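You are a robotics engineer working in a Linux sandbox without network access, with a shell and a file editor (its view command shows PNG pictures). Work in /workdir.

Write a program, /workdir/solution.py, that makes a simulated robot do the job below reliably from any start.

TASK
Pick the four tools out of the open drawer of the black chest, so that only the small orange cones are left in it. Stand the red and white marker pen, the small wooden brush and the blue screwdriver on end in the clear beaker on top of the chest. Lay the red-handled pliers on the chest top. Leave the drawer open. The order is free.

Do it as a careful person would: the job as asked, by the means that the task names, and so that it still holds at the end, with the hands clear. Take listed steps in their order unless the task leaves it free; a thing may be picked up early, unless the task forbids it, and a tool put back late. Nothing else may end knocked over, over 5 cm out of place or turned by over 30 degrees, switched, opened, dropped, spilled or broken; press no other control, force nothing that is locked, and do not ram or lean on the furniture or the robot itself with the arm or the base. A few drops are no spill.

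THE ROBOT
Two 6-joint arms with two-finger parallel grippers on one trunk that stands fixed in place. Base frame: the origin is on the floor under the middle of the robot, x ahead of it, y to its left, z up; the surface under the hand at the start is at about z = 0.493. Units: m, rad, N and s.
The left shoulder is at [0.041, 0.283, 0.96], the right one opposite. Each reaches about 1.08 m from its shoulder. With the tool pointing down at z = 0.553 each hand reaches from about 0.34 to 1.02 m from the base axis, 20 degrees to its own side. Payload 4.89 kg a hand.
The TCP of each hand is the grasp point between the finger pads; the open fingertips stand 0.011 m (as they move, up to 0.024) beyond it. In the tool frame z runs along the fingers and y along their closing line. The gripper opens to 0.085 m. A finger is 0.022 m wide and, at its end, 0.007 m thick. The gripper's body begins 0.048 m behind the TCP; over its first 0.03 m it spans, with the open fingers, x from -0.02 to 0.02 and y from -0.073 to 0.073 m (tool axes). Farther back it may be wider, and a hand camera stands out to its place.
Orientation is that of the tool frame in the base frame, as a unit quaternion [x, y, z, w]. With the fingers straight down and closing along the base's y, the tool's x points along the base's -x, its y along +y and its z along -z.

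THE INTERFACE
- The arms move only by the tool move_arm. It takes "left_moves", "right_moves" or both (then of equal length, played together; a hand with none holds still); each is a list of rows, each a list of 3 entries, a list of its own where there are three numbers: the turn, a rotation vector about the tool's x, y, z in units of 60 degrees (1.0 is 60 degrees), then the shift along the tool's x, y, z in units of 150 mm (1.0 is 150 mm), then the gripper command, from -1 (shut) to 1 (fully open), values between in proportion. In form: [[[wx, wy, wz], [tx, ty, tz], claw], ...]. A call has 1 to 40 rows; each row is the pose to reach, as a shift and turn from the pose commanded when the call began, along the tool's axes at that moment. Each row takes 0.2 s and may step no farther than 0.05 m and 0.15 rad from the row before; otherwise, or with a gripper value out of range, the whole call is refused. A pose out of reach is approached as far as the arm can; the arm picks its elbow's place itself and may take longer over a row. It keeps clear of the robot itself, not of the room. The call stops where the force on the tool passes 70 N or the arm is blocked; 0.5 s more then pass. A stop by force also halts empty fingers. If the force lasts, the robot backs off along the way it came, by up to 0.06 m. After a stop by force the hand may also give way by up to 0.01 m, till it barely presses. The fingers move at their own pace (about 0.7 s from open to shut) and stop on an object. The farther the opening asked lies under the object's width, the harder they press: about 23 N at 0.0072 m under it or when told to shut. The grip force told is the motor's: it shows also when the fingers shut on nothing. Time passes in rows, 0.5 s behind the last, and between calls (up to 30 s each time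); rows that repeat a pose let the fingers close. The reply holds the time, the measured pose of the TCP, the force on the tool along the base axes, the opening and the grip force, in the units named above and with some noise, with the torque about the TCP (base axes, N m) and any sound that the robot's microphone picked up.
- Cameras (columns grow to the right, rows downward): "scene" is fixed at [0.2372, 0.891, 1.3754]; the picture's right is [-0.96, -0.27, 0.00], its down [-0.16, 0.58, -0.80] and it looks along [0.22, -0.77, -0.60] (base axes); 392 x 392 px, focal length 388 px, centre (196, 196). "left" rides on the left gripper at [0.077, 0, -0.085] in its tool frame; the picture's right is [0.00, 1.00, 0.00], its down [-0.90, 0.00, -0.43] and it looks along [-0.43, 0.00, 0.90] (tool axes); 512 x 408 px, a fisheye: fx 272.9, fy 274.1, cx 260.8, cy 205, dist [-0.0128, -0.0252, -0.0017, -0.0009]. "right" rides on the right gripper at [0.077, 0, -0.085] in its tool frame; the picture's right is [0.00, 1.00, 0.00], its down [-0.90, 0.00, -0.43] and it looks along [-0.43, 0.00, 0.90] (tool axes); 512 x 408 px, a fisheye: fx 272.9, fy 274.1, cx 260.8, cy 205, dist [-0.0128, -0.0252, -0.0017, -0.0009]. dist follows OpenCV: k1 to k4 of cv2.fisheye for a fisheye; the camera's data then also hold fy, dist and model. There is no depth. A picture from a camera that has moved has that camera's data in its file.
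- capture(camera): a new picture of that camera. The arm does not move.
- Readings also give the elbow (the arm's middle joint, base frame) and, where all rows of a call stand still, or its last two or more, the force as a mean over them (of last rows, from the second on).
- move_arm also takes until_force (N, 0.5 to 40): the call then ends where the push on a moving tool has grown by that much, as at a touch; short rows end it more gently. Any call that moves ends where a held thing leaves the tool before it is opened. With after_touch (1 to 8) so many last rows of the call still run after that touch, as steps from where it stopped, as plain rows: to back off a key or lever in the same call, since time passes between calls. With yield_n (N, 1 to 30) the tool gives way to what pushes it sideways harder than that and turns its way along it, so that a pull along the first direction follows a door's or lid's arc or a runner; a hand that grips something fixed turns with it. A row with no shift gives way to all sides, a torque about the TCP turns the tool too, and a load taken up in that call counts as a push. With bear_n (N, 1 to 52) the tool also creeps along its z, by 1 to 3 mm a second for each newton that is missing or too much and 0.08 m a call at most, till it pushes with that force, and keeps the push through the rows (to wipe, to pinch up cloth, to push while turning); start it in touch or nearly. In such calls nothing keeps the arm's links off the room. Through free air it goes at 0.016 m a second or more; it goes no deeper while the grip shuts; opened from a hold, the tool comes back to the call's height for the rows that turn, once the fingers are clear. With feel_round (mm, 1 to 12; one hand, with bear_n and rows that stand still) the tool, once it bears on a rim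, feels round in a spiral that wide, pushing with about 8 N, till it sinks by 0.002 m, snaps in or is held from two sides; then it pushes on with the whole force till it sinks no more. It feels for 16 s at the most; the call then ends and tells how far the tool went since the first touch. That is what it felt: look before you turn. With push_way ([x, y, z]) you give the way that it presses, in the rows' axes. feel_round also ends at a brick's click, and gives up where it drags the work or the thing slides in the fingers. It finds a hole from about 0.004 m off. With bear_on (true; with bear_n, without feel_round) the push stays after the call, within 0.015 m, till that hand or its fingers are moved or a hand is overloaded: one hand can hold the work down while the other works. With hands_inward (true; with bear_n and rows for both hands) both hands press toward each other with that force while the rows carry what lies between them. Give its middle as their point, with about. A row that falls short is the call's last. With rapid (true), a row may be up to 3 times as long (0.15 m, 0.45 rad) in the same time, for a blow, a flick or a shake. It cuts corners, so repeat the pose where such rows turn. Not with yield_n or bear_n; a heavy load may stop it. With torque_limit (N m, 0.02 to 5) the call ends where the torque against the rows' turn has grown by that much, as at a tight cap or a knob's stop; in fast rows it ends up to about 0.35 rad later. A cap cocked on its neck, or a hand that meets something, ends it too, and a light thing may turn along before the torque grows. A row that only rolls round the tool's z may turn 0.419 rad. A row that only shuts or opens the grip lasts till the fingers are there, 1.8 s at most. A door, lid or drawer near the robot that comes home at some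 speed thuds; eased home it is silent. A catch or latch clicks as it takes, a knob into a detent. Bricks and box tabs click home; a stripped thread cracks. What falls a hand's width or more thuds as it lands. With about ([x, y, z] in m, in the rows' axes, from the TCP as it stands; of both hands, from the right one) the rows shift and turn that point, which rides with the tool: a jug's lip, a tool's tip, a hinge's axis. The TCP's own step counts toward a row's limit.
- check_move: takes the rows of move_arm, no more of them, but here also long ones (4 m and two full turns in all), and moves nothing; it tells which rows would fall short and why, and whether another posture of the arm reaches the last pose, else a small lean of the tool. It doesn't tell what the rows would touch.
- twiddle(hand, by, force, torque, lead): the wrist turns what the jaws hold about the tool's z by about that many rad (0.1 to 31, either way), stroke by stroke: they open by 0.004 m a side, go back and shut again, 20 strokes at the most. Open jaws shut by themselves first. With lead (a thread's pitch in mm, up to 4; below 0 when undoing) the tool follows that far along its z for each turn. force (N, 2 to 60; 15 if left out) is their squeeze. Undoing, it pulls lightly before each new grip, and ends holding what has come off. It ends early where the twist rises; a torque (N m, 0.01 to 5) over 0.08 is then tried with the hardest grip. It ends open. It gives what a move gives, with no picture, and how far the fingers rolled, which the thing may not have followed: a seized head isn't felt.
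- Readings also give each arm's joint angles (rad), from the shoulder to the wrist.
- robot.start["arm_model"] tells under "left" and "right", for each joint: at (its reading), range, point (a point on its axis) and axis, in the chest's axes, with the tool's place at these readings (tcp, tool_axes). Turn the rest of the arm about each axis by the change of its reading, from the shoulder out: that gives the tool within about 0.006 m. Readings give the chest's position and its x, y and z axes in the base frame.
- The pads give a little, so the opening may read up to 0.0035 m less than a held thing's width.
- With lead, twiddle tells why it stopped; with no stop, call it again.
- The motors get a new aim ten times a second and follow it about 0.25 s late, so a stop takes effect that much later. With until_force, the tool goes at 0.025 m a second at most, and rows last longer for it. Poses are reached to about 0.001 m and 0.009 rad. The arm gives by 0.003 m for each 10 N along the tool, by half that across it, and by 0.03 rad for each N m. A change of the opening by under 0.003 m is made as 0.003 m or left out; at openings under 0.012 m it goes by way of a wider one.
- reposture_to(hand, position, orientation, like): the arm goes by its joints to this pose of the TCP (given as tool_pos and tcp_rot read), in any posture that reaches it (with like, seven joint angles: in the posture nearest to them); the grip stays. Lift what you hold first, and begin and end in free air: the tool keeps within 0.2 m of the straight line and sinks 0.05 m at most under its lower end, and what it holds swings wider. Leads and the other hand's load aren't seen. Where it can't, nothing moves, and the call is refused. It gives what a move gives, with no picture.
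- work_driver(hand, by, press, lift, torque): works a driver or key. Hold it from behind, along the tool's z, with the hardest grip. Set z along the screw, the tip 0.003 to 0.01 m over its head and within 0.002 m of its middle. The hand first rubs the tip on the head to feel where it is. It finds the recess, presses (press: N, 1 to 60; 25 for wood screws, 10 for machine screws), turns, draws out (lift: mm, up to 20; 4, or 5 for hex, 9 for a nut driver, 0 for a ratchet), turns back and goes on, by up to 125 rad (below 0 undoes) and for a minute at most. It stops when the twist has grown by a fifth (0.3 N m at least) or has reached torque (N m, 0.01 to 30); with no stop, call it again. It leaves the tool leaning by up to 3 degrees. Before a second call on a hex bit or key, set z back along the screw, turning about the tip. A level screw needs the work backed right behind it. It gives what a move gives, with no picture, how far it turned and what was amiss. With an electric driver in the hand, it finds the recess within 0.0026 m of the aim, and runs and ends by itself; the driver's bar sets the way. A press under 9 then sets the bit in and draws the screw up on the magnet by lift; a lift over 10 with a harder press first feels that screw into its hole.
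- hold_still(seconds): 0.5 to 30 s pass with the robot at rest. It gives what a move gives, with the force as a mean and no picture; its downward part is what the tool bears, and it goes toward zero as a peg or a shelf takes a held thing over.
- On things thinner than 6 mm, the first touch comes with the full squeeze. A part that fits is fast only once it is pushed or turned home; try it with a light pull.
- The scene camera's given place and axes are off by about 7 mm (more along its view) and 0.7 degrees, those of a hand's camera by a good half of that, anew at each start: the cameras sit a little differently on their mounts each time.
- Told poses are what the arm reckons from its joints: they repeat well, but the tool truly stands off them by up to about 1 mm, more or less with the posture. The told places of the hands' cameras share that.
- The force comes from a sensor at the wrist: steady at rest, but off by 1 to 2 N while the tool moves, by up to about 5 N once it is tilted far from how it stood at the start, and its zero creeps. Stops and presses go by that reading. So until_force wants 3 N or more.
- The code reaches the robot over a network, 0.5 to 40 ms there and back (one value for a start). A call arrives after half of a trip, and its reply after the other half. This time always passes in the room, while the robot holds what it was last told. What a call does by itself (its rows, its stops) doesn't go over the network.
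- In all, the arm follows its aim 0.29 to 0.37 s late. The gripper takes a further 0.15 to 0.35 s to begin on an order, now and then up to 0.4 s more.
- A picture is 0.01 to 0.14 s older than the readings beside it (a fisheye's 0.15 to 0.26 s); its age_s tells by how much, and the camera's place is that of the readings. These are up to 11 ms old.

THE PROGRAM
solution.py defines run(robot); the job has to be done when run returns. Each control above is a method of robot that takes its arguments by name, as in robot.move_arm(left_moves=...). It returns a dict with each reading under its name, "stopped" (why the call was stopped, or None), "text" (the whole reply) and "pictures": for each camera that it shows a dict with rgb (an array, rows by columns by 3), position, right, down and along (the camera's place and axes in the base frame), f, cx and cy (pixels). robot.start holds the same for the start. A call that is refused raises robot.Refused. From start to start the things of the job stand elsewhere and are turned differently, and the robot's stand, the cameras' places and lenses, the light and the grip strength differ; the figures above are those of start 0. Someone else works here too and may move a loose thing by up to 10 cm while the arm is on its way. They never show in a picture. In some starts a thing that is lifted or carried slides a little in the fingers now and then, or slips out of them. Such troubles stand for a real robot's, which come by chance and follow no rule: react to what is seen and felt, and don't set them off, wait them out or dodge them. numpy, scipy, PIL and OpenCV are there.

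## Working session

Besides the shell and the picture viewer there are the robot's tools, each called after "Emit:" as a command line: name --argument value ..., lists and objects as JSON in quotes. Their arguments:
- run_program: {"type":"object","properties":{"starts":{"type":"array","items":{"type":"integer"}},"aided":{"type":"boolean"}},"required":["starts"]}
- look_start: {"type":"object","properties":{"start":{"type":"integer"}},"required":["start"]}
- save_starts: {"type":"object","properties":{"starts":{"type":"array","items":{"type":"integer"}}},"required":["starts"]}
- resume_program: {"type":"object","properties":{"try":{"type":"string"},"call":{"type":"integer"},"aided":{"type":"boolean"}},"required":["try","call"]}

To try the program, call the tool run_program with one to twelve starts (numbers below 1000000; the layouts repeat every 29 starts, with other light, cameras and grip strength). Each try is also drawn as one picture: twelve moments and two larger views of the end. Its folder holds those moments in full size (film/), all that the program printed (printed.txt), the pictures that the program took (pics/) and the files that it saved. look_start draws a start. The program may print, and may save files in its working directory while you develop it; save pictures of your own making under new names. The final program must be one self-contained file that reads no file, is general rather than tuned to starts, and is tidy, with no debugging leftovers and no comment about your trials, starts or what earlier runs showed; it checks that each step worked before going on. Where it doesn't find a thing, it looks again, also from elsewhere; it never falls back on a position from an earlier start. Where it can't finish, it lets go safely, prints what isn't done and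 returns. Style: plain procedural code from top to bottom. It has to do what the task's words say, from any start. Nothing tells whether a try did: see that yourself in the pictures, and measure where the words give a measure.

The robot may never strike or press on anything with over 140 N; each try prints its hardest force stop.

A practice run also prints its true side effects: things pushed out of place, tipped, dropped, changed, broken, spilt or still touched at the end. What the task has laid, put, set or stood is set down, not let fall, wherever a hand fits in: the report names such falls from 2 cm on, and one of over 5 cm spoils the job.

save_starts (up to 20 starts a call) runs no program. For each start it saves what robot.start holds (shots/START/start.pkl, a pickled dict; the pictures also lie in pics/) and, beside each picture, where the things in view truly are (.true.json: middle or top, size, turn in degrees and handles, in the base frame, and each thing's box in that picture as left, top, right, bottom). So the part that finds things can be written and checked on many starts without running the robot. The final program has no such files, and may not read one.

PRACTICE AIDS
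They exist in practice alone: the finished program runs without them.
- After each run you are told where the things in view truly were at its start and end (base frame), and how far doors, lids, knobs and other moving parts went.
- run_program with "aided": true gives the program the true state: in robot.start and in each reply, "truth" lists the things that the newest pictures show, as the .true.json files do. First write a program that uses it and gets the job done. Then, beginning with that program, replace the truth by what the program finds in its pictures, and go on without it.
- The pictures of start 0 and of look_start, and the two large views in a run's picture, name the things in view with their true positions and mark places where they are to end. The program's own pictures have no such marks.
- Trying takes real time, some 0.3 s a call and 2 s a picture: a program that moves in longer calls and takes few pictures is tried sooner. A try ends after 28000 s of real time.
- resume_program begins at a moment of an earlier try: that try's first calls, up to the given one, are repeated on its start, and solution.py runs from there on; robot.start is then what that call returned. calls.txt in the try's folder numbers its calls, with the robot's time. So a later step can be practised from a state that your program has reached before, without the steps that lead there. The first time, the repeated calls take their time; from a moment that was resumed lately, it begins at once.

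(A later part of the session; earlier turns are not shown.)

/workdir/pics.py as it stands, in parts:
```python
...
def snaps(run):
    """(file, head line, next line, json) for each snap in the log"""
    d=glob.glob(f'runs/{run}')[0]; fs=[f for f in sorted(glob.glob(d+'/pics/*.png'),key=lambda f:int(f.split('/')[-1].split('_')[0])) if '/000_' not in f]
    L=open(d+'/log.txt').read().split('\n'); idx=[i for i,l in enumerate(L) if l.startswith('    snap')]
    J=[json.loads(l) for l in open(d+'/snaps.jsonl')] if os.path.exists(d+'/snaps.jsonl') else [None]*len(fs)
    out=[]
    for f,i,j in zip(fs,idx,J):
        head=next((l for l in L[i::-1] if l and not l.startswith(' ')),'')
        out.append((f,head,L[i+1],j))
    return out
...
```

```bash
cd /workdir && cat > endtile.py <<'EOF'
import sys,glob,json,os,re
import numpy as np, cv2
tag=sys.argv[1]
tiles=[]
for d in sorted(glob.glob(f'runs/{tag}_start*')):
    pics=sorted(glob.glob(d+'/pics/*.png'),key=lambda p:int(os.path.basename(p).split('_')[0]))
    im=cv2.imread(pics[-1])
    h,w=im.shape[:2]
    crop=im[60:340,140:380]
    crop=np.clip((crop/255.)**0.7*255,0,255).astype(np.uint8)
    crop=cv2.resize(crop,None,fx=1.35,fy=1.35,interpolation=cv2.INTER_CUBIC)
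    cv2.putText(crop,d.split('start')[1],(5,22),0,0.7,(0,255,255),2)
    tiles.append(crop)
while len(tiles)%4: tiles.append(tiles[0]*0)
cv2.imwrite('v/end_%s.png'%tag,np.vstack([np.hstack(tiles[i:i+4]) for i in range(0,len(tiles),4)]))
EOF
python3 endtile.py 020; cat runs/020_start230/printed.txt | head; tail -25 runs/020_start230/calls.txt | cut -c1-150
```

```text
the left hand stopped on its way: stopped in row 26 (left hand): the held thing left the tool; the commanded pose is now the measured one
185 569.9 s move_arm
186 571.0 s hold_still
187 571.0 s capture
188 574.5 s move_arm
189 579.4 s move_arm
190 582.0 s move_arm
191 582.9 s move_arm
192 584.9 s move_arm
193 586.4 s move_arm
194 588.7 s move_arm
195 597.4 s move_arm
196 598.4 s hold_still
197 598.4 s capture
198 609.4 s move_arm
199 613.8 s move_arm
200 614.9 s hold_still
201 614.9 s capture
202 619.8 s move_arm
203 621.1 s move_arm
204 623.0 s move_arm
205 625.6 s move_arm
206 627.5 s move_arm
207 628.5 s hold_still
208 628.5 s capture
209 634.6 s move_arm
```

View /workdir/v/end_020.png

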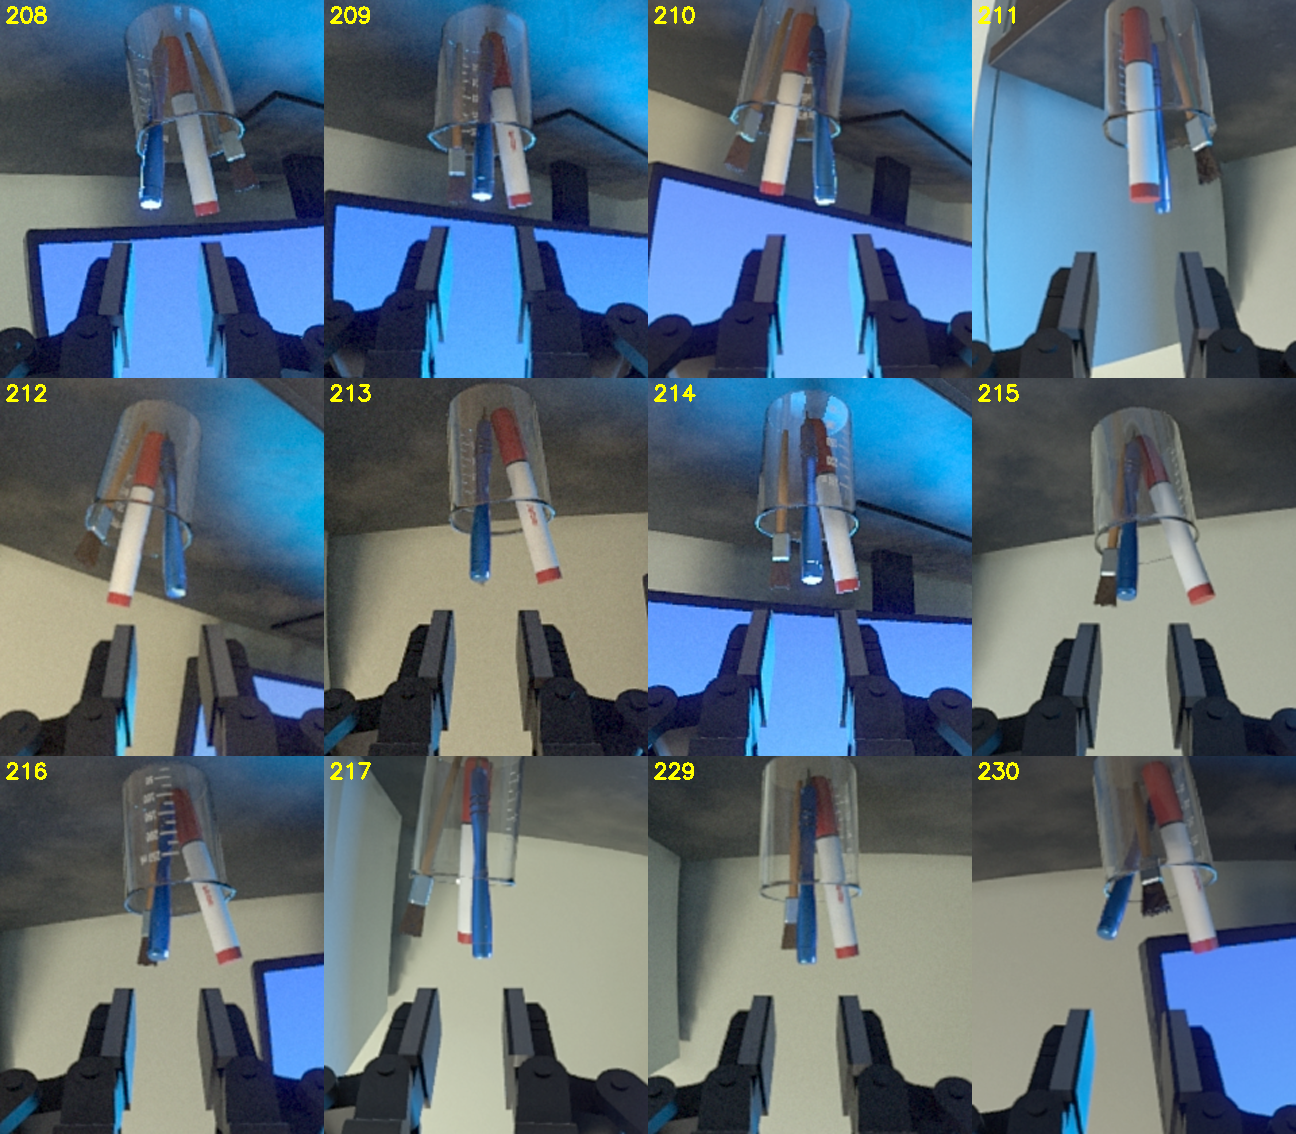

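Emit:
run_program --starts '[203,204,205,206,207,218,219,220,221,222,223,224]' --aided false

```text
start 203: the program ran to its end; ended at 571 s after 200 calls; force stops 0; side effects: none; picture: runs/021_start203/film.png
truly, at the start (base frame, m): precision screwdriver middle [0.418, -0.185, 0.5], turned -90.0 degrees; lab beaker middle [0.818, -0.336, 0.867], turned -98.0 degrees; dusting brush middle [0.51, 0.355, 0.498], turned 50.0 degrees; marker pen middle [0.4, 0.177, 0.502], turned -102.0 degrees; pliers middle [0.599, 0.071, 0.501], turned -36.0 degrees; black chest top top [0.855, 0.255, 0.82], turned -90.0 degrees
truly, at the end (base frame, m): precision screwdriver middle [0.822, -0.345, 0.888], turned -143.0 degrees; lab beaker middle [0.818, -0.336, 0.867], turned -98.0 degrees; dusting brush middle [0.814, -0.316, 0.889], turned 106.0 degrees; marker pen middle [0.837, -0.339, 0.891], turned 180.0 degrees; pliers middle [0.727, 0.085, 0.828], turned -60.0 degrees; black chest top top [0.855, 0.255, 0.82], turned -90.0 degrees
truly, parts that move: screwdriver swivel top turns from 0 (shut) to 360 (open) degrees: 0 at the start, 0 to 0 on the way, -0 at the end; top black chest drawer slides from 0 (shut) to 343 (open) mm: 0 at the start, 0 to 0 on the way, 0 at the end; second black chest drawer slides from 0 (shut) to 343 (open) mm: 340 at the start, 340 to 340 on the way, 340 at the end; third black chest drawer slides from 0 (shut) to 343 (open) mm: 0 at the start, 0 to 0 on the way, 0 at the end
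the right hand stopped on its way: stopped in row 35 (right hand): the held thing left the tool; the commanded pose is now the measured one

start 204: the program ran to its end; ended at 663 s after 216 calls; force stops 0; side effects: none; picture: runs/021_start204/film.png
truly, at the start (base frame, m): precision screwdriver middle [0.619, -0.185, 0.5], turned -90.0 degrees; lab beaker middle [1.046, -0.1, 0.867], turned 129.0 degrees; dusting brush middle [0.802, 0.035, 0.498], turned -116.0 degrees; marker pen middle [0.586, 0.236, 0.502], turned 52.0 degrees; pliers middle [0.815, -0.164, 0.501], turned 127.0 degrees; black chest top top [1.055, 0.255, 0.82], turned -90.0 degrees
truly, at the end (base frame, m): precision screwdriver middle [1.022, -0.103, 0.896], turned -71.0 degrees; lab beaker middle [1.046, -0.1, 0.867], turned 129.0 degrees; dusting brush middle [1.057, -0.118, 0.889], turned -64.0 degrees; marker pen middle [1.049, -0.08, 0.891], turned -104.0 degrees; pliers middle [0.909, 0.092, 0.828], turned -104.0 degrees; black chest top top [1.055, 0.255, 0.82], turned -90.0 degrees
truly, parts that move: top black chest drawer slides from 0 (shut) to 343 (open) mm: 0 at the start, 0 to 0 on the way, 0 at the end; second black chest drawer slides from 0 (shut) to 343 (open) mm: 340 at the start, 340 to 340 on the way, 340 at the end; screwdriver swivel top turns from 0 (shut) to 360 (open) degrees: 0 at the start, 0 to 0 on the way, 0 at the end; third black chest drawer slides from 0 (shut) to 343 (open) mm: 0 at the start, 0 to 0 on the way, 0 at the end
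the pliers slipped out of the fingers
the right hand stopped on its way: stopped in row 17 (right hand): the held thing left the tool; the commanded pose is now the measured one

start 205: the program ran to its end; ended at 882 s after 288 calls; force stops 0; side effects: track cone was pushed out of place; picture: runs/021_start205/film.png
truly, at the start (base frame, m): precision screwdriver middle [0.619, -0.185, 0.5], turned -90.0 degrees; lab beaker middle [1.059, -0.23, 0.867], turned 83.0 degrees; dusting brush middle [0.674, 0.365, 0.498], turned -120.0 degrees; marker pen middle [0.612, 0.159, 0.502], turned 156.0 degrees; pliers middle [0.758, 0.065, 0.501], turned 96.0 degrees; black chest top top [1.055, 0.255, 0.82], turned -90.0 degrees
truly, at the end (base frame, m): precision screwdriver middle [1.042, -0.212, 0.897], turned -109.0 degrees; lab beaker middle [1.059, -0.23, 0.867], turned 83.0 degrees; dusting brush middle [1.048, -0.247, 0.889], turned -124.0 degrees; marker pen middle [1.072, -0.215, 0.891], turned -146.0 degrees; pliers middle [0.908, 0.174, 0.828], turned 90.0 degrees; black chest top top [1.055, 0.255, 0.82], turned -90.0 degrees
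truly, parts that move: top black chest drawer slides from 0 (shut) to 343 (open) mm: 0 at the start, 0 to 0 on the way, 0 at the end; second black chest drawer slides from 0 (shut) to 343 (open) mm: 340 at the start, 340 to 340.1 on the way, 340 at the end; screwdriver swivel top turns from 0 (shut) to 360 (open) degrees: 0 at the start, 0 to 0.2 on the way, 0.2 at the end; third black chest drawer slides from 0 (shut) to 343 (open) mm: 0 at the start, 0 to 0 on the way, 0 at the end
the right hand stopped on its way: stopped in row 26 (right hand): the held thing left the tool; the commanded pose is now the measured one
the brush slipped out of the fingers
the right hand stopped on its way: stopped in row 32 (right hand): the held thing left the tool; the commanded pose is now the measured one
the right hand stopped on its way: stopped in row 21 (right hand): the held thing left the tool; the commanded pose is now the measured one

start 206: the program ran to its end; ended at 611 s after 198 calls; force stops 0; side effects: none; picture: runs/021_start206/film.png
truly, at the start (base frame, m): precision screwdriver middle [0.619, -0.185, 0.5], turned -90.0 degrees; lab beaker middle [0.933, -0.331, 0.867], turned 134.0 degrees; dusting brush middle [0.777, 0.213, 0.498], turned 84.0 degrees; marker pen middle [0.612, 0.157, 0.502], turned 176.0 degrees; pliers middle [0.668, -0.126, 0.501], turned 174.0 degrees; black chest top top [1.055, 0.255, 0.82], turned -90.0 degrees
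truly, at the end (base frame, m): precision screwdriver middle [0.909, -0.331, 0.896], turned -144.0 degrees; lab beaker middle [0.933, -0.331, 0.867], turned 134.0 degrees; marker pen middle [0.943, -0.314, 0.891], turned -139.0 degrees; pliers middle [0.958, -0.087, 0.828], turned 165.0 degrees; black chest top top [1.055, 0.255, 0.82], turned -90.0 degrees
truly, parts that move: screwdriver swivel top turns from 0 (shut) to 360 (open) degrees: 0 at the start, 0 to 0 on the way, -0 at the end; top black chest drawer slides from 0 (shut) to 343 (open) mm: 0 at the start, 0 to 0 on the way, 0 at the end; second black chest drawer slides from 0 (shut) to 343 (open) mm: 340 at the start, 340 to 340 on the way, 340 at the end; third black chest drawer slides from 0 (shut) to 343 (open) mm: 0 at the start, 0 to 0 on the way, 0 at the end

start 207: the program ran to its end; ended at 586 s after 192 calls; force stops 0; side effects: none; picture: runs/021_start207/film.png
truly, at the start (base frame, m): precision screwdriver middle [0.618, -0.185, 0.5], turned -90.0 degrees; lab beaker middle [0.925, -0.125, 0.867], turned 78.0 degrees; dusting brush middle [0.653, 0.278, 0.498], turned -98.0 degrees; marker pen middle [0.587, 0.172, 0.502], turned -66.0 degrees; pliers middle [0.799, -0.094, 0.501], turned -139.0 degrees; black chest top top [1.055, 0.255, 0.82], turned -90.0 degrees
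truly, at the end (base frame, m): precision screwdriver middle [0.904, -0.114, 0.896], turned -56.0 degrees; lab beaker middle [0.925, -0.125, 0.867], turned 78.0 degrees; dusting brush middle [0.921, -0.146, 0.888], turned -121.0 degrees; marker pen middle [0.942, -0.116, 0.891], turned -160.0 degrees; pliers middle [0.93, 0.123, 0.828], turned -134.0 degrees; black chest top top [1.055, 0.255, 0.82], turned -90.0 degrees
truly, parts that move: screwdriver swivel top turns from 0 (shut) to 360 (open) degrees: 0 at the start, 0 to 0 on the way, -0 at the end; top black chest drawer slides from 0 (shut) to 343 (open) mm: 0 at the start, 0 to 0 on the way, 0 at the end; second black chest drawer slides from 0 (shut) to 343 (open) mm: 340 at the start, 339.8 to 340 on the way, 339.8 at the end; third black chest drawer slides from 0 (shut) to 343 (open) mm: 0 at the start, 0 to 0 on the way, 0 at the end
the fingers did not meet the surface beside the pliers

start 218: the program ran to its end; ended at 880 s after 279 calls; force stops 0; side effects: none; picture: runs/021_start218/film.png
truly, at the start (base frame, m): precision screwdriver middle [0.618, -0.185, 0.5], turned -90.0 degrees; lab beaker middle [0.996, -0.035, 0.867], turned -81.0 degrees; dusting brush middle [0.82, 0.028, 0.498], turned 101.0 degrees; marker pen middle [0.593, 0.21, 0.502], turned 61.0 degrees; pliers middle [0.745, -0.095, 0.501], turned -98.0 degrees; black chest top top [1.055, 0.255, 0.82], turned -90.0 degrees
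truly, at the end (base frame, m): precision screwdriver middle [0.975, -0.045, 0.896], turned -68.0 degrees; lab beaker middle [0.996, -0.035, 0.867], turned -81.0 degrees; dusting brush middle [1.011, -0.052, 0.889], turned -71.0 degrees; marker pen middle [0.999, -0.018, 0.891], turned -101.0 degrees; pliers middle [0.908, -0.25, 0.828], turned 108.0 degrees; black chest top top [1.055, 0.255, 0.82], turned -90.0 degrees
truly, parts that move: top black chest drawer slides from 0 (shut) to 343 (open) mm: 0 at the start, 0 to 0 on the way, 0 at the end; second black chest drawer slides from 0 (shut) to 343 (open) mm: 340 at the start, 340 to 340 on the way, 340 at the end; screwdriver swivel top turns from 0 (shut) to 360 (open) degrees: 0 at the start, 0 to 0 on the way, -0 at the end; third black chest drawer slides from 0 (shut) to 343 (open) mm: 0 at the start, 0 to 0 on the way, 0 at the end
the left hand stopped on its way: stopped in row 30 (left hand): the held thing left the tool; the commanded pose is now the measured one
the marker slipped out of the fingers
the right hand stopped on its way: stopped in row 6 (right hand): the held thing left the tool; the commanded pose is now the measured one
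the marker slipped out of the fingers

start 219: the program ran to its end; ended at 794 s after 258 calls; force stops 0; side effects: none; picture: runs/021_start219/film.png
truly, at the start (base frame, m): precision screwdriver middle [0.618, -0.135, 0.5], turned -90.0 degrees; lab beaker middle [0.941, -0.065, 0.867], turned 18.0 degrees; dusting brush middle [0.815, 0.261, 0.498], turned -124.0 degrees; marker pen middle [0.599, 0.249, 0.502], turned -54.0 degrees; pliers middle [0.851, -0.116, 0.501], turned 77.0 degrees; black chest top top [1.055, 0.305, 0.82], turned -90.0 degrees
truly, at the end (base frame, m): precision screwdriver middle [0.917, -0.072, 0.898], turned -128.0 degrees; lab beaker middle [0.941, -0.065, 0.867], turned 18.0 degrees; dusting brush middle [0.949, -0.084, 0.889], turned -83.0 degrees; marker pen middle [0.946, -0.045, 0.891], turned -101.0 degrees; pliers middle [0.925, 0.169, 0.828], turned 104.0 degrees; black chest top top [1.055, 0.305, 0.82], turned -90.0 degrees
truly, parts that move: screwdriver swivel top turns from 0 (shut) to 360 (open) degrees: 0 at the start, -0.2 to 5.8 on the way, 5.7 at the end; top black chest drawer slides from 0 (shut) to 343 (open) mm: 0 at the start, 0 to 0 on the way, 0 at the end; second black chest drawer slides from 0 (shut) to 343 (open) mm: 340 at the start, 340 to 340.2 on the way, 340.2 at the end; third black chest drawer slides from 0 (shut) to 343 (open) mm: 0 at the start, 0 to 0 on the way, 0 at the end
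the right hand stopped on its way: stopped in row 29 (right hand): the held thing left the tool; the commanded pose is now the measured one
the screwdriver slipped out of the fingers
the screwdriver slipped out of the fingers

start 220: the program ran to its end; ended at 706 s after 241 calls; force stops 0; side effects: none; picture: runs/021_start220/film.png
truly, at the start (base frame, m): precision screwdriver middle [0.418, -0.285, 0.5], turned -90.0 degrees; lab beaker middle [0.855, -0.116, 0.867], turned 109.0 degrees; dusting brush middle [0.612, 0.245, 0.498], turned -17.0 degrees; marker pen middle [0.408, 0.064, 0.502], turned -124.0 degrees; pliers middle [0.608, -0.045, 0.501], turned 106.0 degrees; black chest top top [0.855, 0.155, 0.82], turned -90.0 degrees
truly, at the end (base frame, m): precision screwdriver middle [0.831, -0.11, 0.898], turned -39.0 degrees; lab beaker middle [0.855, -0.116, 0.867], turned 109.0 degrees; dusting brush middle [0.864, -0.091, 0.89], turned -67.0 degrees; marker pen middle [0.86, -0.132, 0.891], turned 112.0 degrees; pliers middle [0.721, 0.08, 0.828], turned 106.0 degrees; black chest top top [0.855, 0.155, 0.82], turned -90.0 degrees
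truly, parts that move: top black chest drawer slides from 0 (shut) to 343 (open) mm: 0 at the start, 0 to 0 on the way, 0 at the end; second black chest drawer slides from 0 (shut) to 343 (open) mm: 340 at the start, 340 to 340 on the way, 340 at the end; screwdriver swivel top turns from 0 (shut) to 360 (open) degrees: 0 at the start, -1.3 to 0.2 on the way, -1.3 at the end; third black chest drawer slides from 0 (shut) to 343 (open) mm: 0 at the start, 0 to 0 on the way, 0 at the end; bottom black chest drawer slides from 0 (shut) to 343 (open) mm: 0 at the start, 0 to 0 on the way, 0 at the end
the marker slipped out of the fingers
the screwdriver slipped out of the fingers
the left hand stopped on its way: stopped in row 22 (left hand): the held thing left the tool; the commanded pose is now the measured one

start 221: the program ran to its end; ended at 915 s after 313 calls; force stops 0; side effects: none; picture: runs/021_start221/film.png
truly, at the start (base frame, m): precision screwdriver middle [0.418, -0.285, 0.5], turned -90.0 degrees; lab beaker middle [0.888, -0.295, 0.867], turned 58.0 degrees; dusting brush middle [0.409, 0.252, 0.498], turned -126.0 degrees; marker pen middle [0.411, 0.08, 0.502], turned -56.0 degrees; pliers middle [0.594, 0.119, 0.501], turned 60.0 degrees; black chest top top [0.855, 0.155, 0.82], turned -90.0 degrees
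truly, at the end (base frame, m): precision screwdriver middle [0.865, -0.292, 0.897], turned 83.0 degrees; lab beaker middle [0.888, -0.295, 0.867], turned 58.0 degrees; dusting brush middle [0.885, -0.314, 0.889], turned -107.0 degrees; marker pen middle [0.899, -0.276, 0.891], turned -121.0 degrees; pliers middle [0.738, 0.098, 0.828], turned 60.0 degrees; black chest top top [0.855, 0.155, 0.82], turned -90.0 degrees
truly, parts that move: top black chest drawer slides from 0 (shut) to 343 (open) mm: 0 at the start, 0 to 0 on the way, 0 at the end; second black chest drawer slides from 0 (shut) to 343 (open) mm: 340 at the start, 340 to 340 on the way, 340 at the end; screwdriver swivel top turns from 0 (shut) to 360 (open) degrees: 0 at the start, -0.6 to 5.9 on the way, 4.9 at the end; third black chest drawer slides from 0 (shut) to 343 (open) mm: 0 at the start, 0 to 0 on the way, 0 at the end
the right hand stopped on its way: stopped in row 6 (right hand): the held thing left the tool; the commanded pose is now the measured one
the marker slipped out of the fingers
the right hand stopped on its way: stopped in row 1 (right hand): the held thing left the tool; the commanded pose is now the measured one
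the right hand stopped on its way: stopped in row 15 (right hand): the held thing left the tool; the commanded pose is now the measured one
the right hand stopped on its way: stopped in row 12 (right hand): the held thing left the tool; the commanded pose is now the measured one

start 222: the program ran to its end; ended at 739 s after 240 calls; force stops 0; side effects: none; picture: runs/021_start222/film.png
truly, at the start (base frame, m): precision screwdriver middle [0.568, -0.185, 0.5], turned -90.0 degrees; lab beaker middle [0.94, -0.306, 0.867], turned 55.0 degrees; dusting brush middle [0.769, 0.243, 0.498], turned -144.0 degrees; marker pen middle [0.567, 0.166, 0.502], turned -89.0 degrees; pliers middle [0.761, 0.083, 0.501], turned 80.0 degrees; black chest top top [1.005, 0.255, 0.82], turned -90.0 degrees
truly, at the end (base frame, m): precision screwdriver middle [0.919, -0.296, 0.897], turned -83.0 degrees; lab beaker middle [0.94, -0.306, 0.867], turned 55.0 degrees; dusting brush middle [0.937, -0.283, 0.889], turned 98.0 degrees; marker pen middle [0.96, -0.304, 0.892], turned 167.0 degrees; pliers middle [0.873, -0.058, 0.828], turned 90.0 degrees; black chest top top [1.005, 0.255, 0.82], turned -90.0 degrees
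truly, parts that move: top black chest drawer slides from 0 (shut) to 343 (open) mm: 0 at the start, 0 to 0 on the way, 0 at the end; second black chest drawer slides from 0 (shut) to 343 (open) mm: 340 at the start, 340 to 340.1 on the way, 340.1 at the end; screwdriver swivel top turns from 0 (shut) to 360 (open) degrees: 0 at the start, 0 to 0 on the way, 0 at the end; third black chest drawer slides from 0 (shut) to 343 (open) mm: 0 at the start, 0 to 0 on the way, 0 at the end
the fingers missed the marker
the screwdriver lies otherwise than planned

start 223: the program ran to its end; ended at 664 s after 212 calls; force stops 0; side effects: none; picture: runs/021_start223/film.png
truly, at the start (base frame, m): precision screwdriver middle [0.618, -0.185, 0.5], turned -90.0 degrees; lab beaker middle [0.899, -0.244, 0.867], turned -155.0 degrees; dusting brush middle [0.607, 0.351, 0.498], turned -166.0 degrees; marker pen middle [0.589, 0.229, 0.502], turned 50.0 degrees; pliers middle [0.797, 0.171, 0.501], turned -108.0 degrees; black chest top top [1.055, 0.255, 0.82], turned -90.0 degrees
truly, at the end (base frame, m): precision screwdriver middle [0.874, -0.25, 0.897], turned -49.0 degrees; lab beaker middle [0.899, -0.245, 0.867], turned -155.0 degrees; dusting brush middle [0.905, -0.264, 0.889], turned -78.0 degrees; marker pen middle [0.9, -0.226, 0.891], turned -113.0 degrees; pliers middle [0.948, 0.091, 0.828], turned -164.0 degrees; black chest top top [1.055, 0.255, 0.82], turned -90.0 degrees
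truly, parts that move: screwdriver swivel top turns from 0 (shut) to 360 (open) degrees: 0 at the start, 0 to 0 on the way, 0 at the end; top black chest drawer slides from 0 (shut) to 343 (open) mm: 0 at the start, 0 to 0 on the way, 0 at the end; second black chest drawer slides from 0 (shut) to 343 (open) mm: 340 at the start, 340 to 340 on the way, 340 at the end; third black chest drawer slides from 0 (shut) to 343 (open) mm: 0 at the start, 0 to 0 on the way, 0 at the end

start 224: the program ran to its end; ended at 618 s after 210 calls; force stops 0; side effects: none; picture: runs/021_start224/film.png
truly, at the start (base frame, m): precision screwdriver middle [0.618, -0.135, 0.5], turned -90.0 degrees; lab beaker middle [0.954, -0.118, 0.867], turned 59.0 degrees; dusting brush middle [0.732, 0.355, 0.498], turned 66.0 degrees; marker pen middle [0.602, 0.18, 0.502], turned 15.0 degrees; pliers middle [0.786, -0.051, 0.501], turned -131.0 degrees; black chest top top [1.055, 0.305, 0.82], turned -90.0 degrees
truly, at the end (base frame, m): precision screwdriver middle [0.961, -0.111, 0.887], turned 11.0 degrees; lab beaker middle [0.954, -0.118, 0.867], turned 59.0 degrees; dusting brush middle [0.953, -0.138, 0.889], turned -114.0 degrees; marker pen middle [0.973, -0.117, 0.891], turned 167.0 degrees; pliers middle [0.927, 0.114, 0.828], turned -134.0 degrees; black chest top top [1.055, 0.305, 0.82], turned -90.0 degrees
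truly, parts that move: screwdriver swivel top turns from 0 (shut) to 360 (open) degrees: 0 at the start, 0 to 0.7 on the way, 0.7 at the end; top black chest drawer slides from 0 (shut) to 343 (open) mm: 0 at the start, 0 to 0 on the way, 0 at the end; second black chest drawer slides from 0 (shut) to 343 (open) mm: 340 at the start, 340 to 340 on the way, 340 at the end; third black chest drawer slides from 0 (shut) to 343 (open) mm: 0 at the start, 0 to 0 on the way, 0 at the end
the fingers did not meet the surface beside the marker
the screwdriver slipped out of the fingers
```

```bash
cd /workdir && python3 endtile.py 021 && ls runs/021_start205/pics/*.png | wc -l && cat runs/021_start205/printed.txt && cat pics.py
```

```text
49
the right hand stopped on its way: stopped in row 26 (right hand): the held thing left the tool; the commanded pose is now the measured one
the brush slipped out of the fingers
the right hand stopped on its way: stopped in row 32 (right hand): the held thing left the tool; the commanded pose is now the measured one
the right hand stopped on its way: stopped in row 21 (right hand): the held thing left the tool; the commanded pose is now the measured one
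import sys,glob,cv2,re,json,os
from lib import *
def snaps(run):
    """(file, head line, next line, json) for each snap in the log"""
    d=glob.glob(f'runs/{run}')[0]; fs=[f for f in sorted(glob.glob(d+'/pics/*.png'),key=lambda f:int(f.split('/')[-1].split('_')[0])) if '/000_' not in f]
    L=open(d+'/log.txt').read().split('\n'); idx=[i for i,l in enumerate(L) if l.startswith('    snap')]
    J=[json.loads(l) for l in open(d+'/snaps.jsonl')] if os.path.exists(d+'/snaps.jsonl') else [None]*len(fs)
    out=[]
    for f,i,j in zip(fs,idx,J):
        head=next((l for l in L[i::-1] if l and not l.startswith(' ')),'')
        out.append((f,head,L[i+1],j))
    return out
def tile(f,label='',crop=(0,340,50,470)):
    im=gamma(load(f)['rgb'][crop[0]:crop[1],crop[2]:crop[3]],0.75).copy(); cv2.putText(im,f.split('/')[1][9:]+' '+f.split('/')[-1][:-4]+' '+label,(3,im.shape[0]-6),0,0.45,(255,255,0),1); return im
```

View /workdir/v/end_021.png

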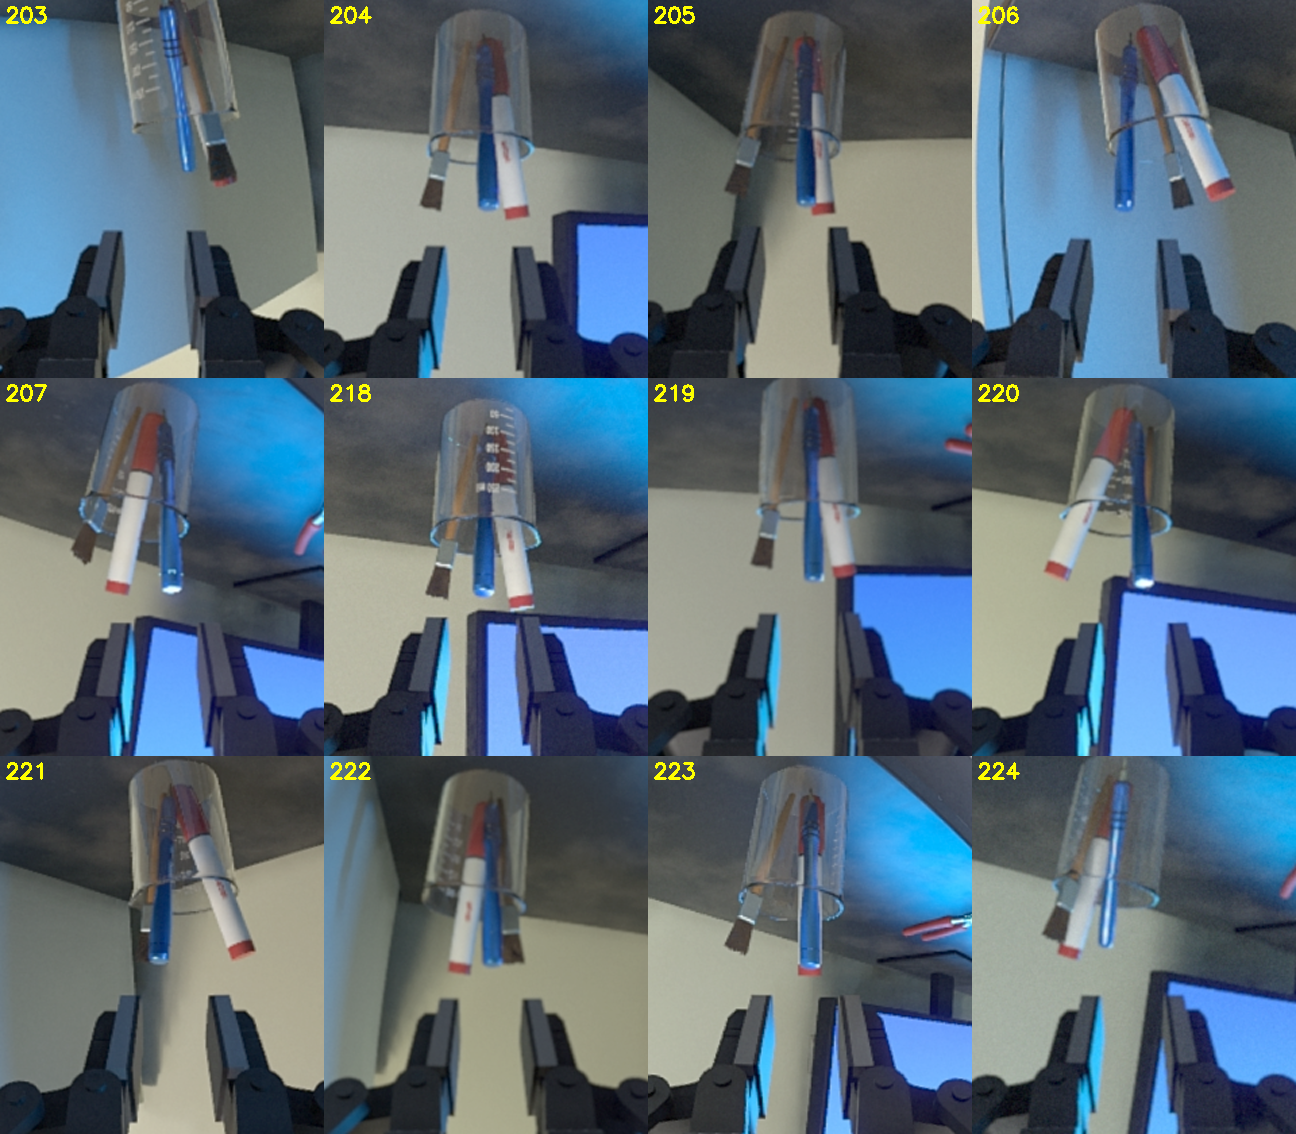

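View /workdir/runs/021_start205/film.png

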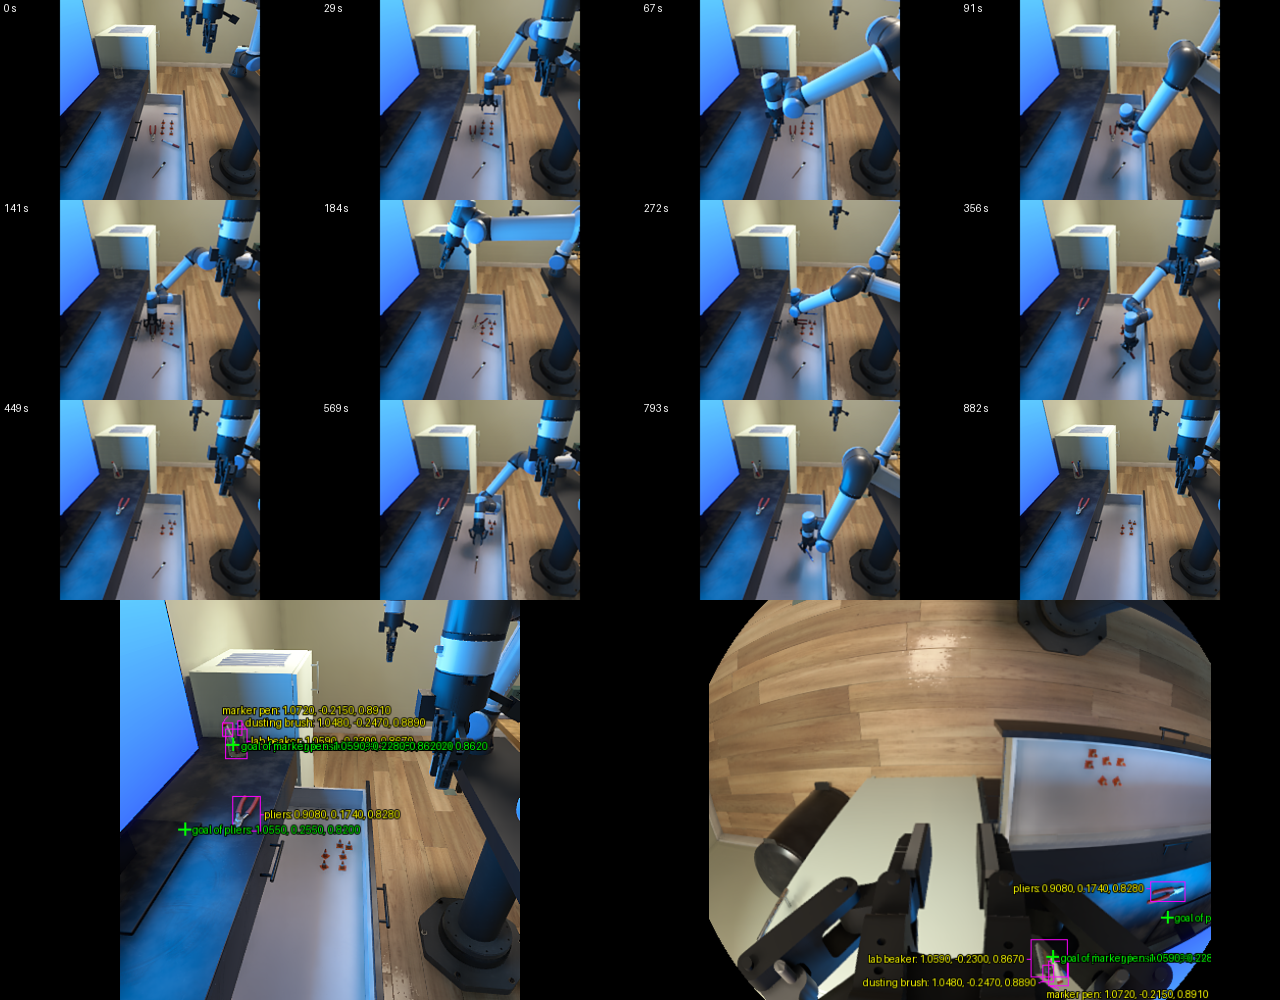

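```bash
cd /workdir && ls runs/021_start205/pics/*.png | xargs -n1 basename | tr '\n' ' '; sed -n 40,70p runs/021_start205/calls.txt | tr '\n' ';'; cat > tl2.py <<'EOF'
import sys,glob,os,cv2,numpy as np
d=sys.argv[1]; idx=[int(a) for a in sys.argv[2:]]
fs=sorted(glob.glob(f'runs/{d}/pics/*.png'),key=lambda p:int(os.path.basename(p).split('_')[0]))
T=[]
for i in idx:
    im=cv2.imread(fs[i])[0:340,40:470].copy()
    im=np.clip((im/255.)**0.8*255,0,255).astype(np.uint8)
    cv2.putText(im,os.path.basename(fs[i]),(5,330),0,0.6,(0,255,255),2);T.append(im)
while len(T)%3:T.append(T[0]*0)
cv2.imwrite('v/tl2.png',np.vstack([np.hstack(T[i:i+3]) for i in range(0,len(T),3)]))
EOF
python3 tl2.py 021_start205 14 15 16 17 18 19 20 21 22
```

```text
000_left.png 000_right.png 000_scene.png 005_right.png 009_right.png 013_right.png 017_right.png 023_right.png 027_right.png 031_right.png 037_left.png 041_left.png 045_left.png 051_left.png 055_left.png 062_right.png 077_right.png 081_right.png 086_left.png 089_left.png 093_left.png 098_left.png 108_left.png 113_left.png 129_left.png 135_right.png 151_right.png 156_right.png 167_right.png 172_right.png 179_right.png 185_left.png 200_left.png 205_right.png 218_left.png 223_right.png 236_right.png 241_right.png 254_left.png 259_right.png 271_right.png 276_right.png 283_right.png 290_left.png 306_left.png 311_right.png 323_right.png 327_right.png 334_right.png 40 96.9 s capture;41 120.2 s move_arm;42 122.2 s move_arm;43 128.9 s move_arm;44 129.9 s hold_still;45 129.9 s capture;46 135.2 s move_arm;47 140.5 s move_arm;48 143.4 s move_arm;49 144.5 s move_arm;50 146.6 s move_arm;51 147.8 s move_arm;52 150.2 s move_arm;53 156.3 s move_arm;54 161.6 s move_arm;55 163.9 s move_arm;56 164.9 s hold_still;57 164.9 s capture;58 170.7 s move_arm;59 171.7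 s hold_still;60 171.7 s capture;61 179.4 s move_arm;62 183.7 s move_arm;63 184.7 s hold_still;64 184.7 s capture;65 191.2 s move_arm;66 192.2 s hold_still;67 192.2 s capture;68 197.8 s move_arm;69 198.8 s hold_still;70 198.8 s capture;
```

View /workdir/v/tl2.png

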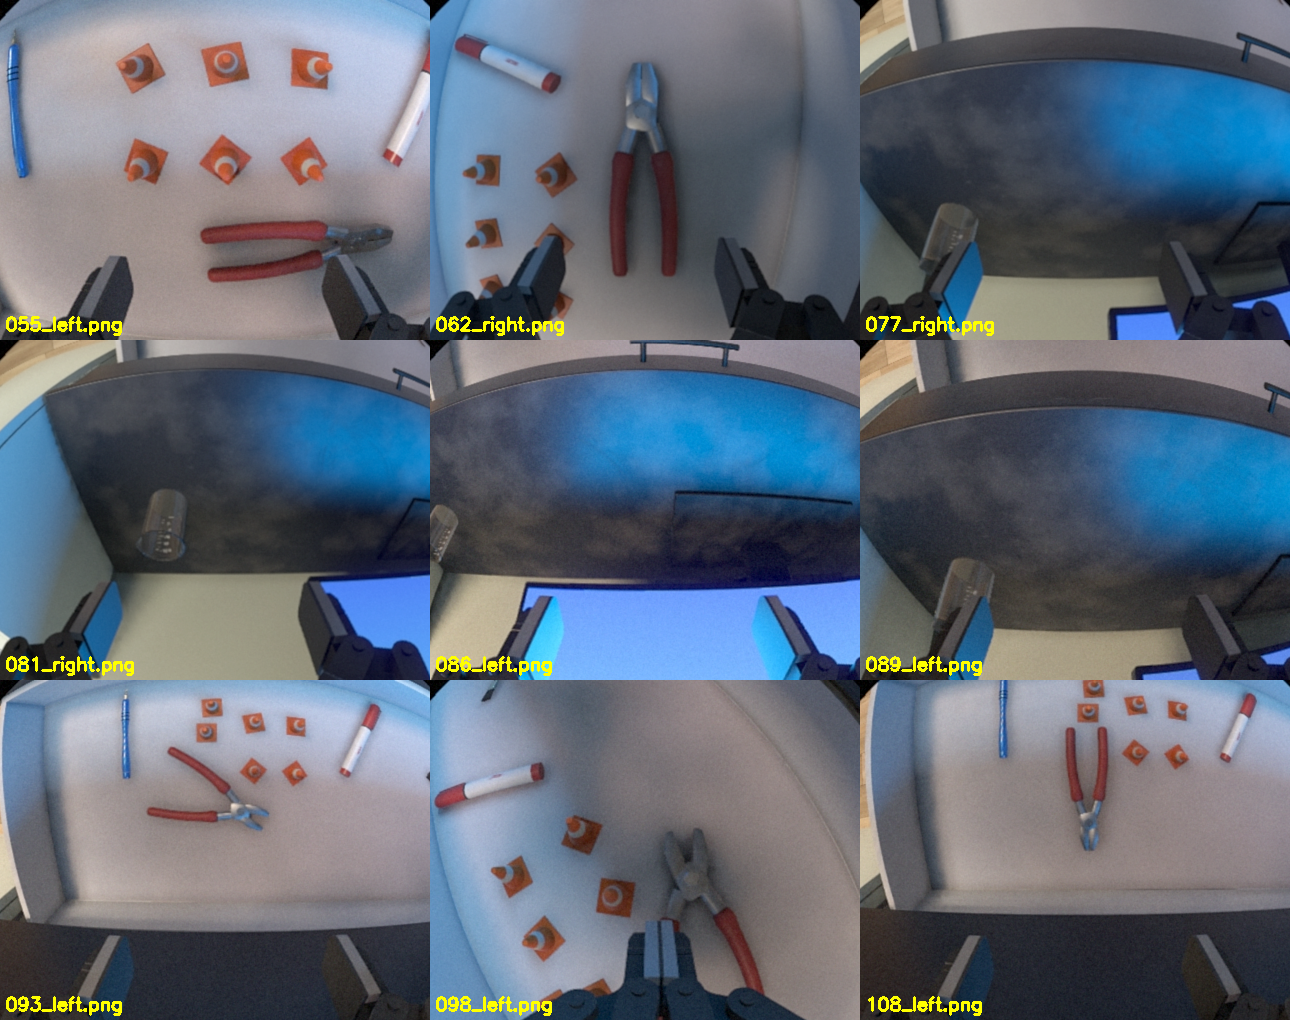

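```bash
cd /workdir && cat > conemove.py <<'EOF'
import glob,cv2,numpy as np,os
def blobs(f):
    im=cv2.imread(f).astype(np.float32)+8
    b,g,r=im[...,0],im[...,1],im[...,2]
    m=((r/g>1.45)&(r/b>1.7)&(r>70)).astype(np.uint8)
    n,l,s,c=cv2.connectedComponentsWithStats(cv2.morphologyEx(m,cv2.MORPH_CLOSE,np.ones((3,3),np.uint8)))
    return im,[c[i] for i in range(1,n) if 15<s[i,4]<220 and max(s[i,2],s[i,3])<24]
T=[]
for d in sorted(glob.glob('runs/01[4-8]_*')+glob.glob('runs/02*')):
    fs=sorted(glob.glob(d+'/film/*.png'))
    if len(fs)<2: continue
    a,A=blobs(fs[0]); z,Z=blobs(fs[-1])
    if not A: continue
    A=np.array(A); dist=np.linalg.norm(A[:,None]-A,axis=2); c=A[(dist<45).sum(1).argmax()]
    c=A[np.linalg.norm(A-c,axis=1)<55].mean(0).astype(int)
    moved=[round(float(np.linalg.norm(A-p,axis=1).min()),1) for p in Z if np.linalg.norm(p-c)<60 and np.linalg.norm(A-p,axis=1).min()>2.5]
    if moved:
        print(d,moved)
        cr=lambda im: cv2.resize(cv2.getRectSubPix(np.uint8(np.clip(im,0,255)),(110,110),(float(c[0]),float(c[1]))),None,fx=1.45,fy=1.45)
        t=np.hstack([cr(a),cr(z)]);cv2.putText(t,d[5:],(3,14),0,0.5,(0,255,255),1);T.append(t)
while len(T)%4:T.append(T[0]*0)
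cv2.imwrite('v/cm.png',np.vstack([np.hstack(T[i:i+4]) for i in range(0,len(T),4)]))
EOF
python3 conemove.py | wc -l; ls -d runs/01[4-8]_* runs/02* | wc -l
cat > tl3.py <<'EOF'
import sys,glob,os,cv2,numpy as np
R=[]
for d in sys.argv[1:]:
    fs=sorted(glob.glob(f'runs/{d}/pics/*.png'),key=lambda p:int(os.path.basename(p).split('_')[0]))
    T=[]
    for f in fs[-4:]:
        im=cv2.imread(f)[20:320,130:390].copy()
        im=cv2.resize(np.clip((im/255.)**0.7*255,0,255).astype(np.uint8),None,fx=1.25,fy=1.25)
        cv2.putText(im,d[9:]+' '+os.path.basename(f),(5,365),0,0.6,(0,255,255),2);T.append(im)
    R.append(np.hstack(T))
cv2.imwrite('v/tl3.png',np.vstack(R))
EOF
python3 tl3.py 020_start230 021_start203 021_start224
```

```text
9
80
```

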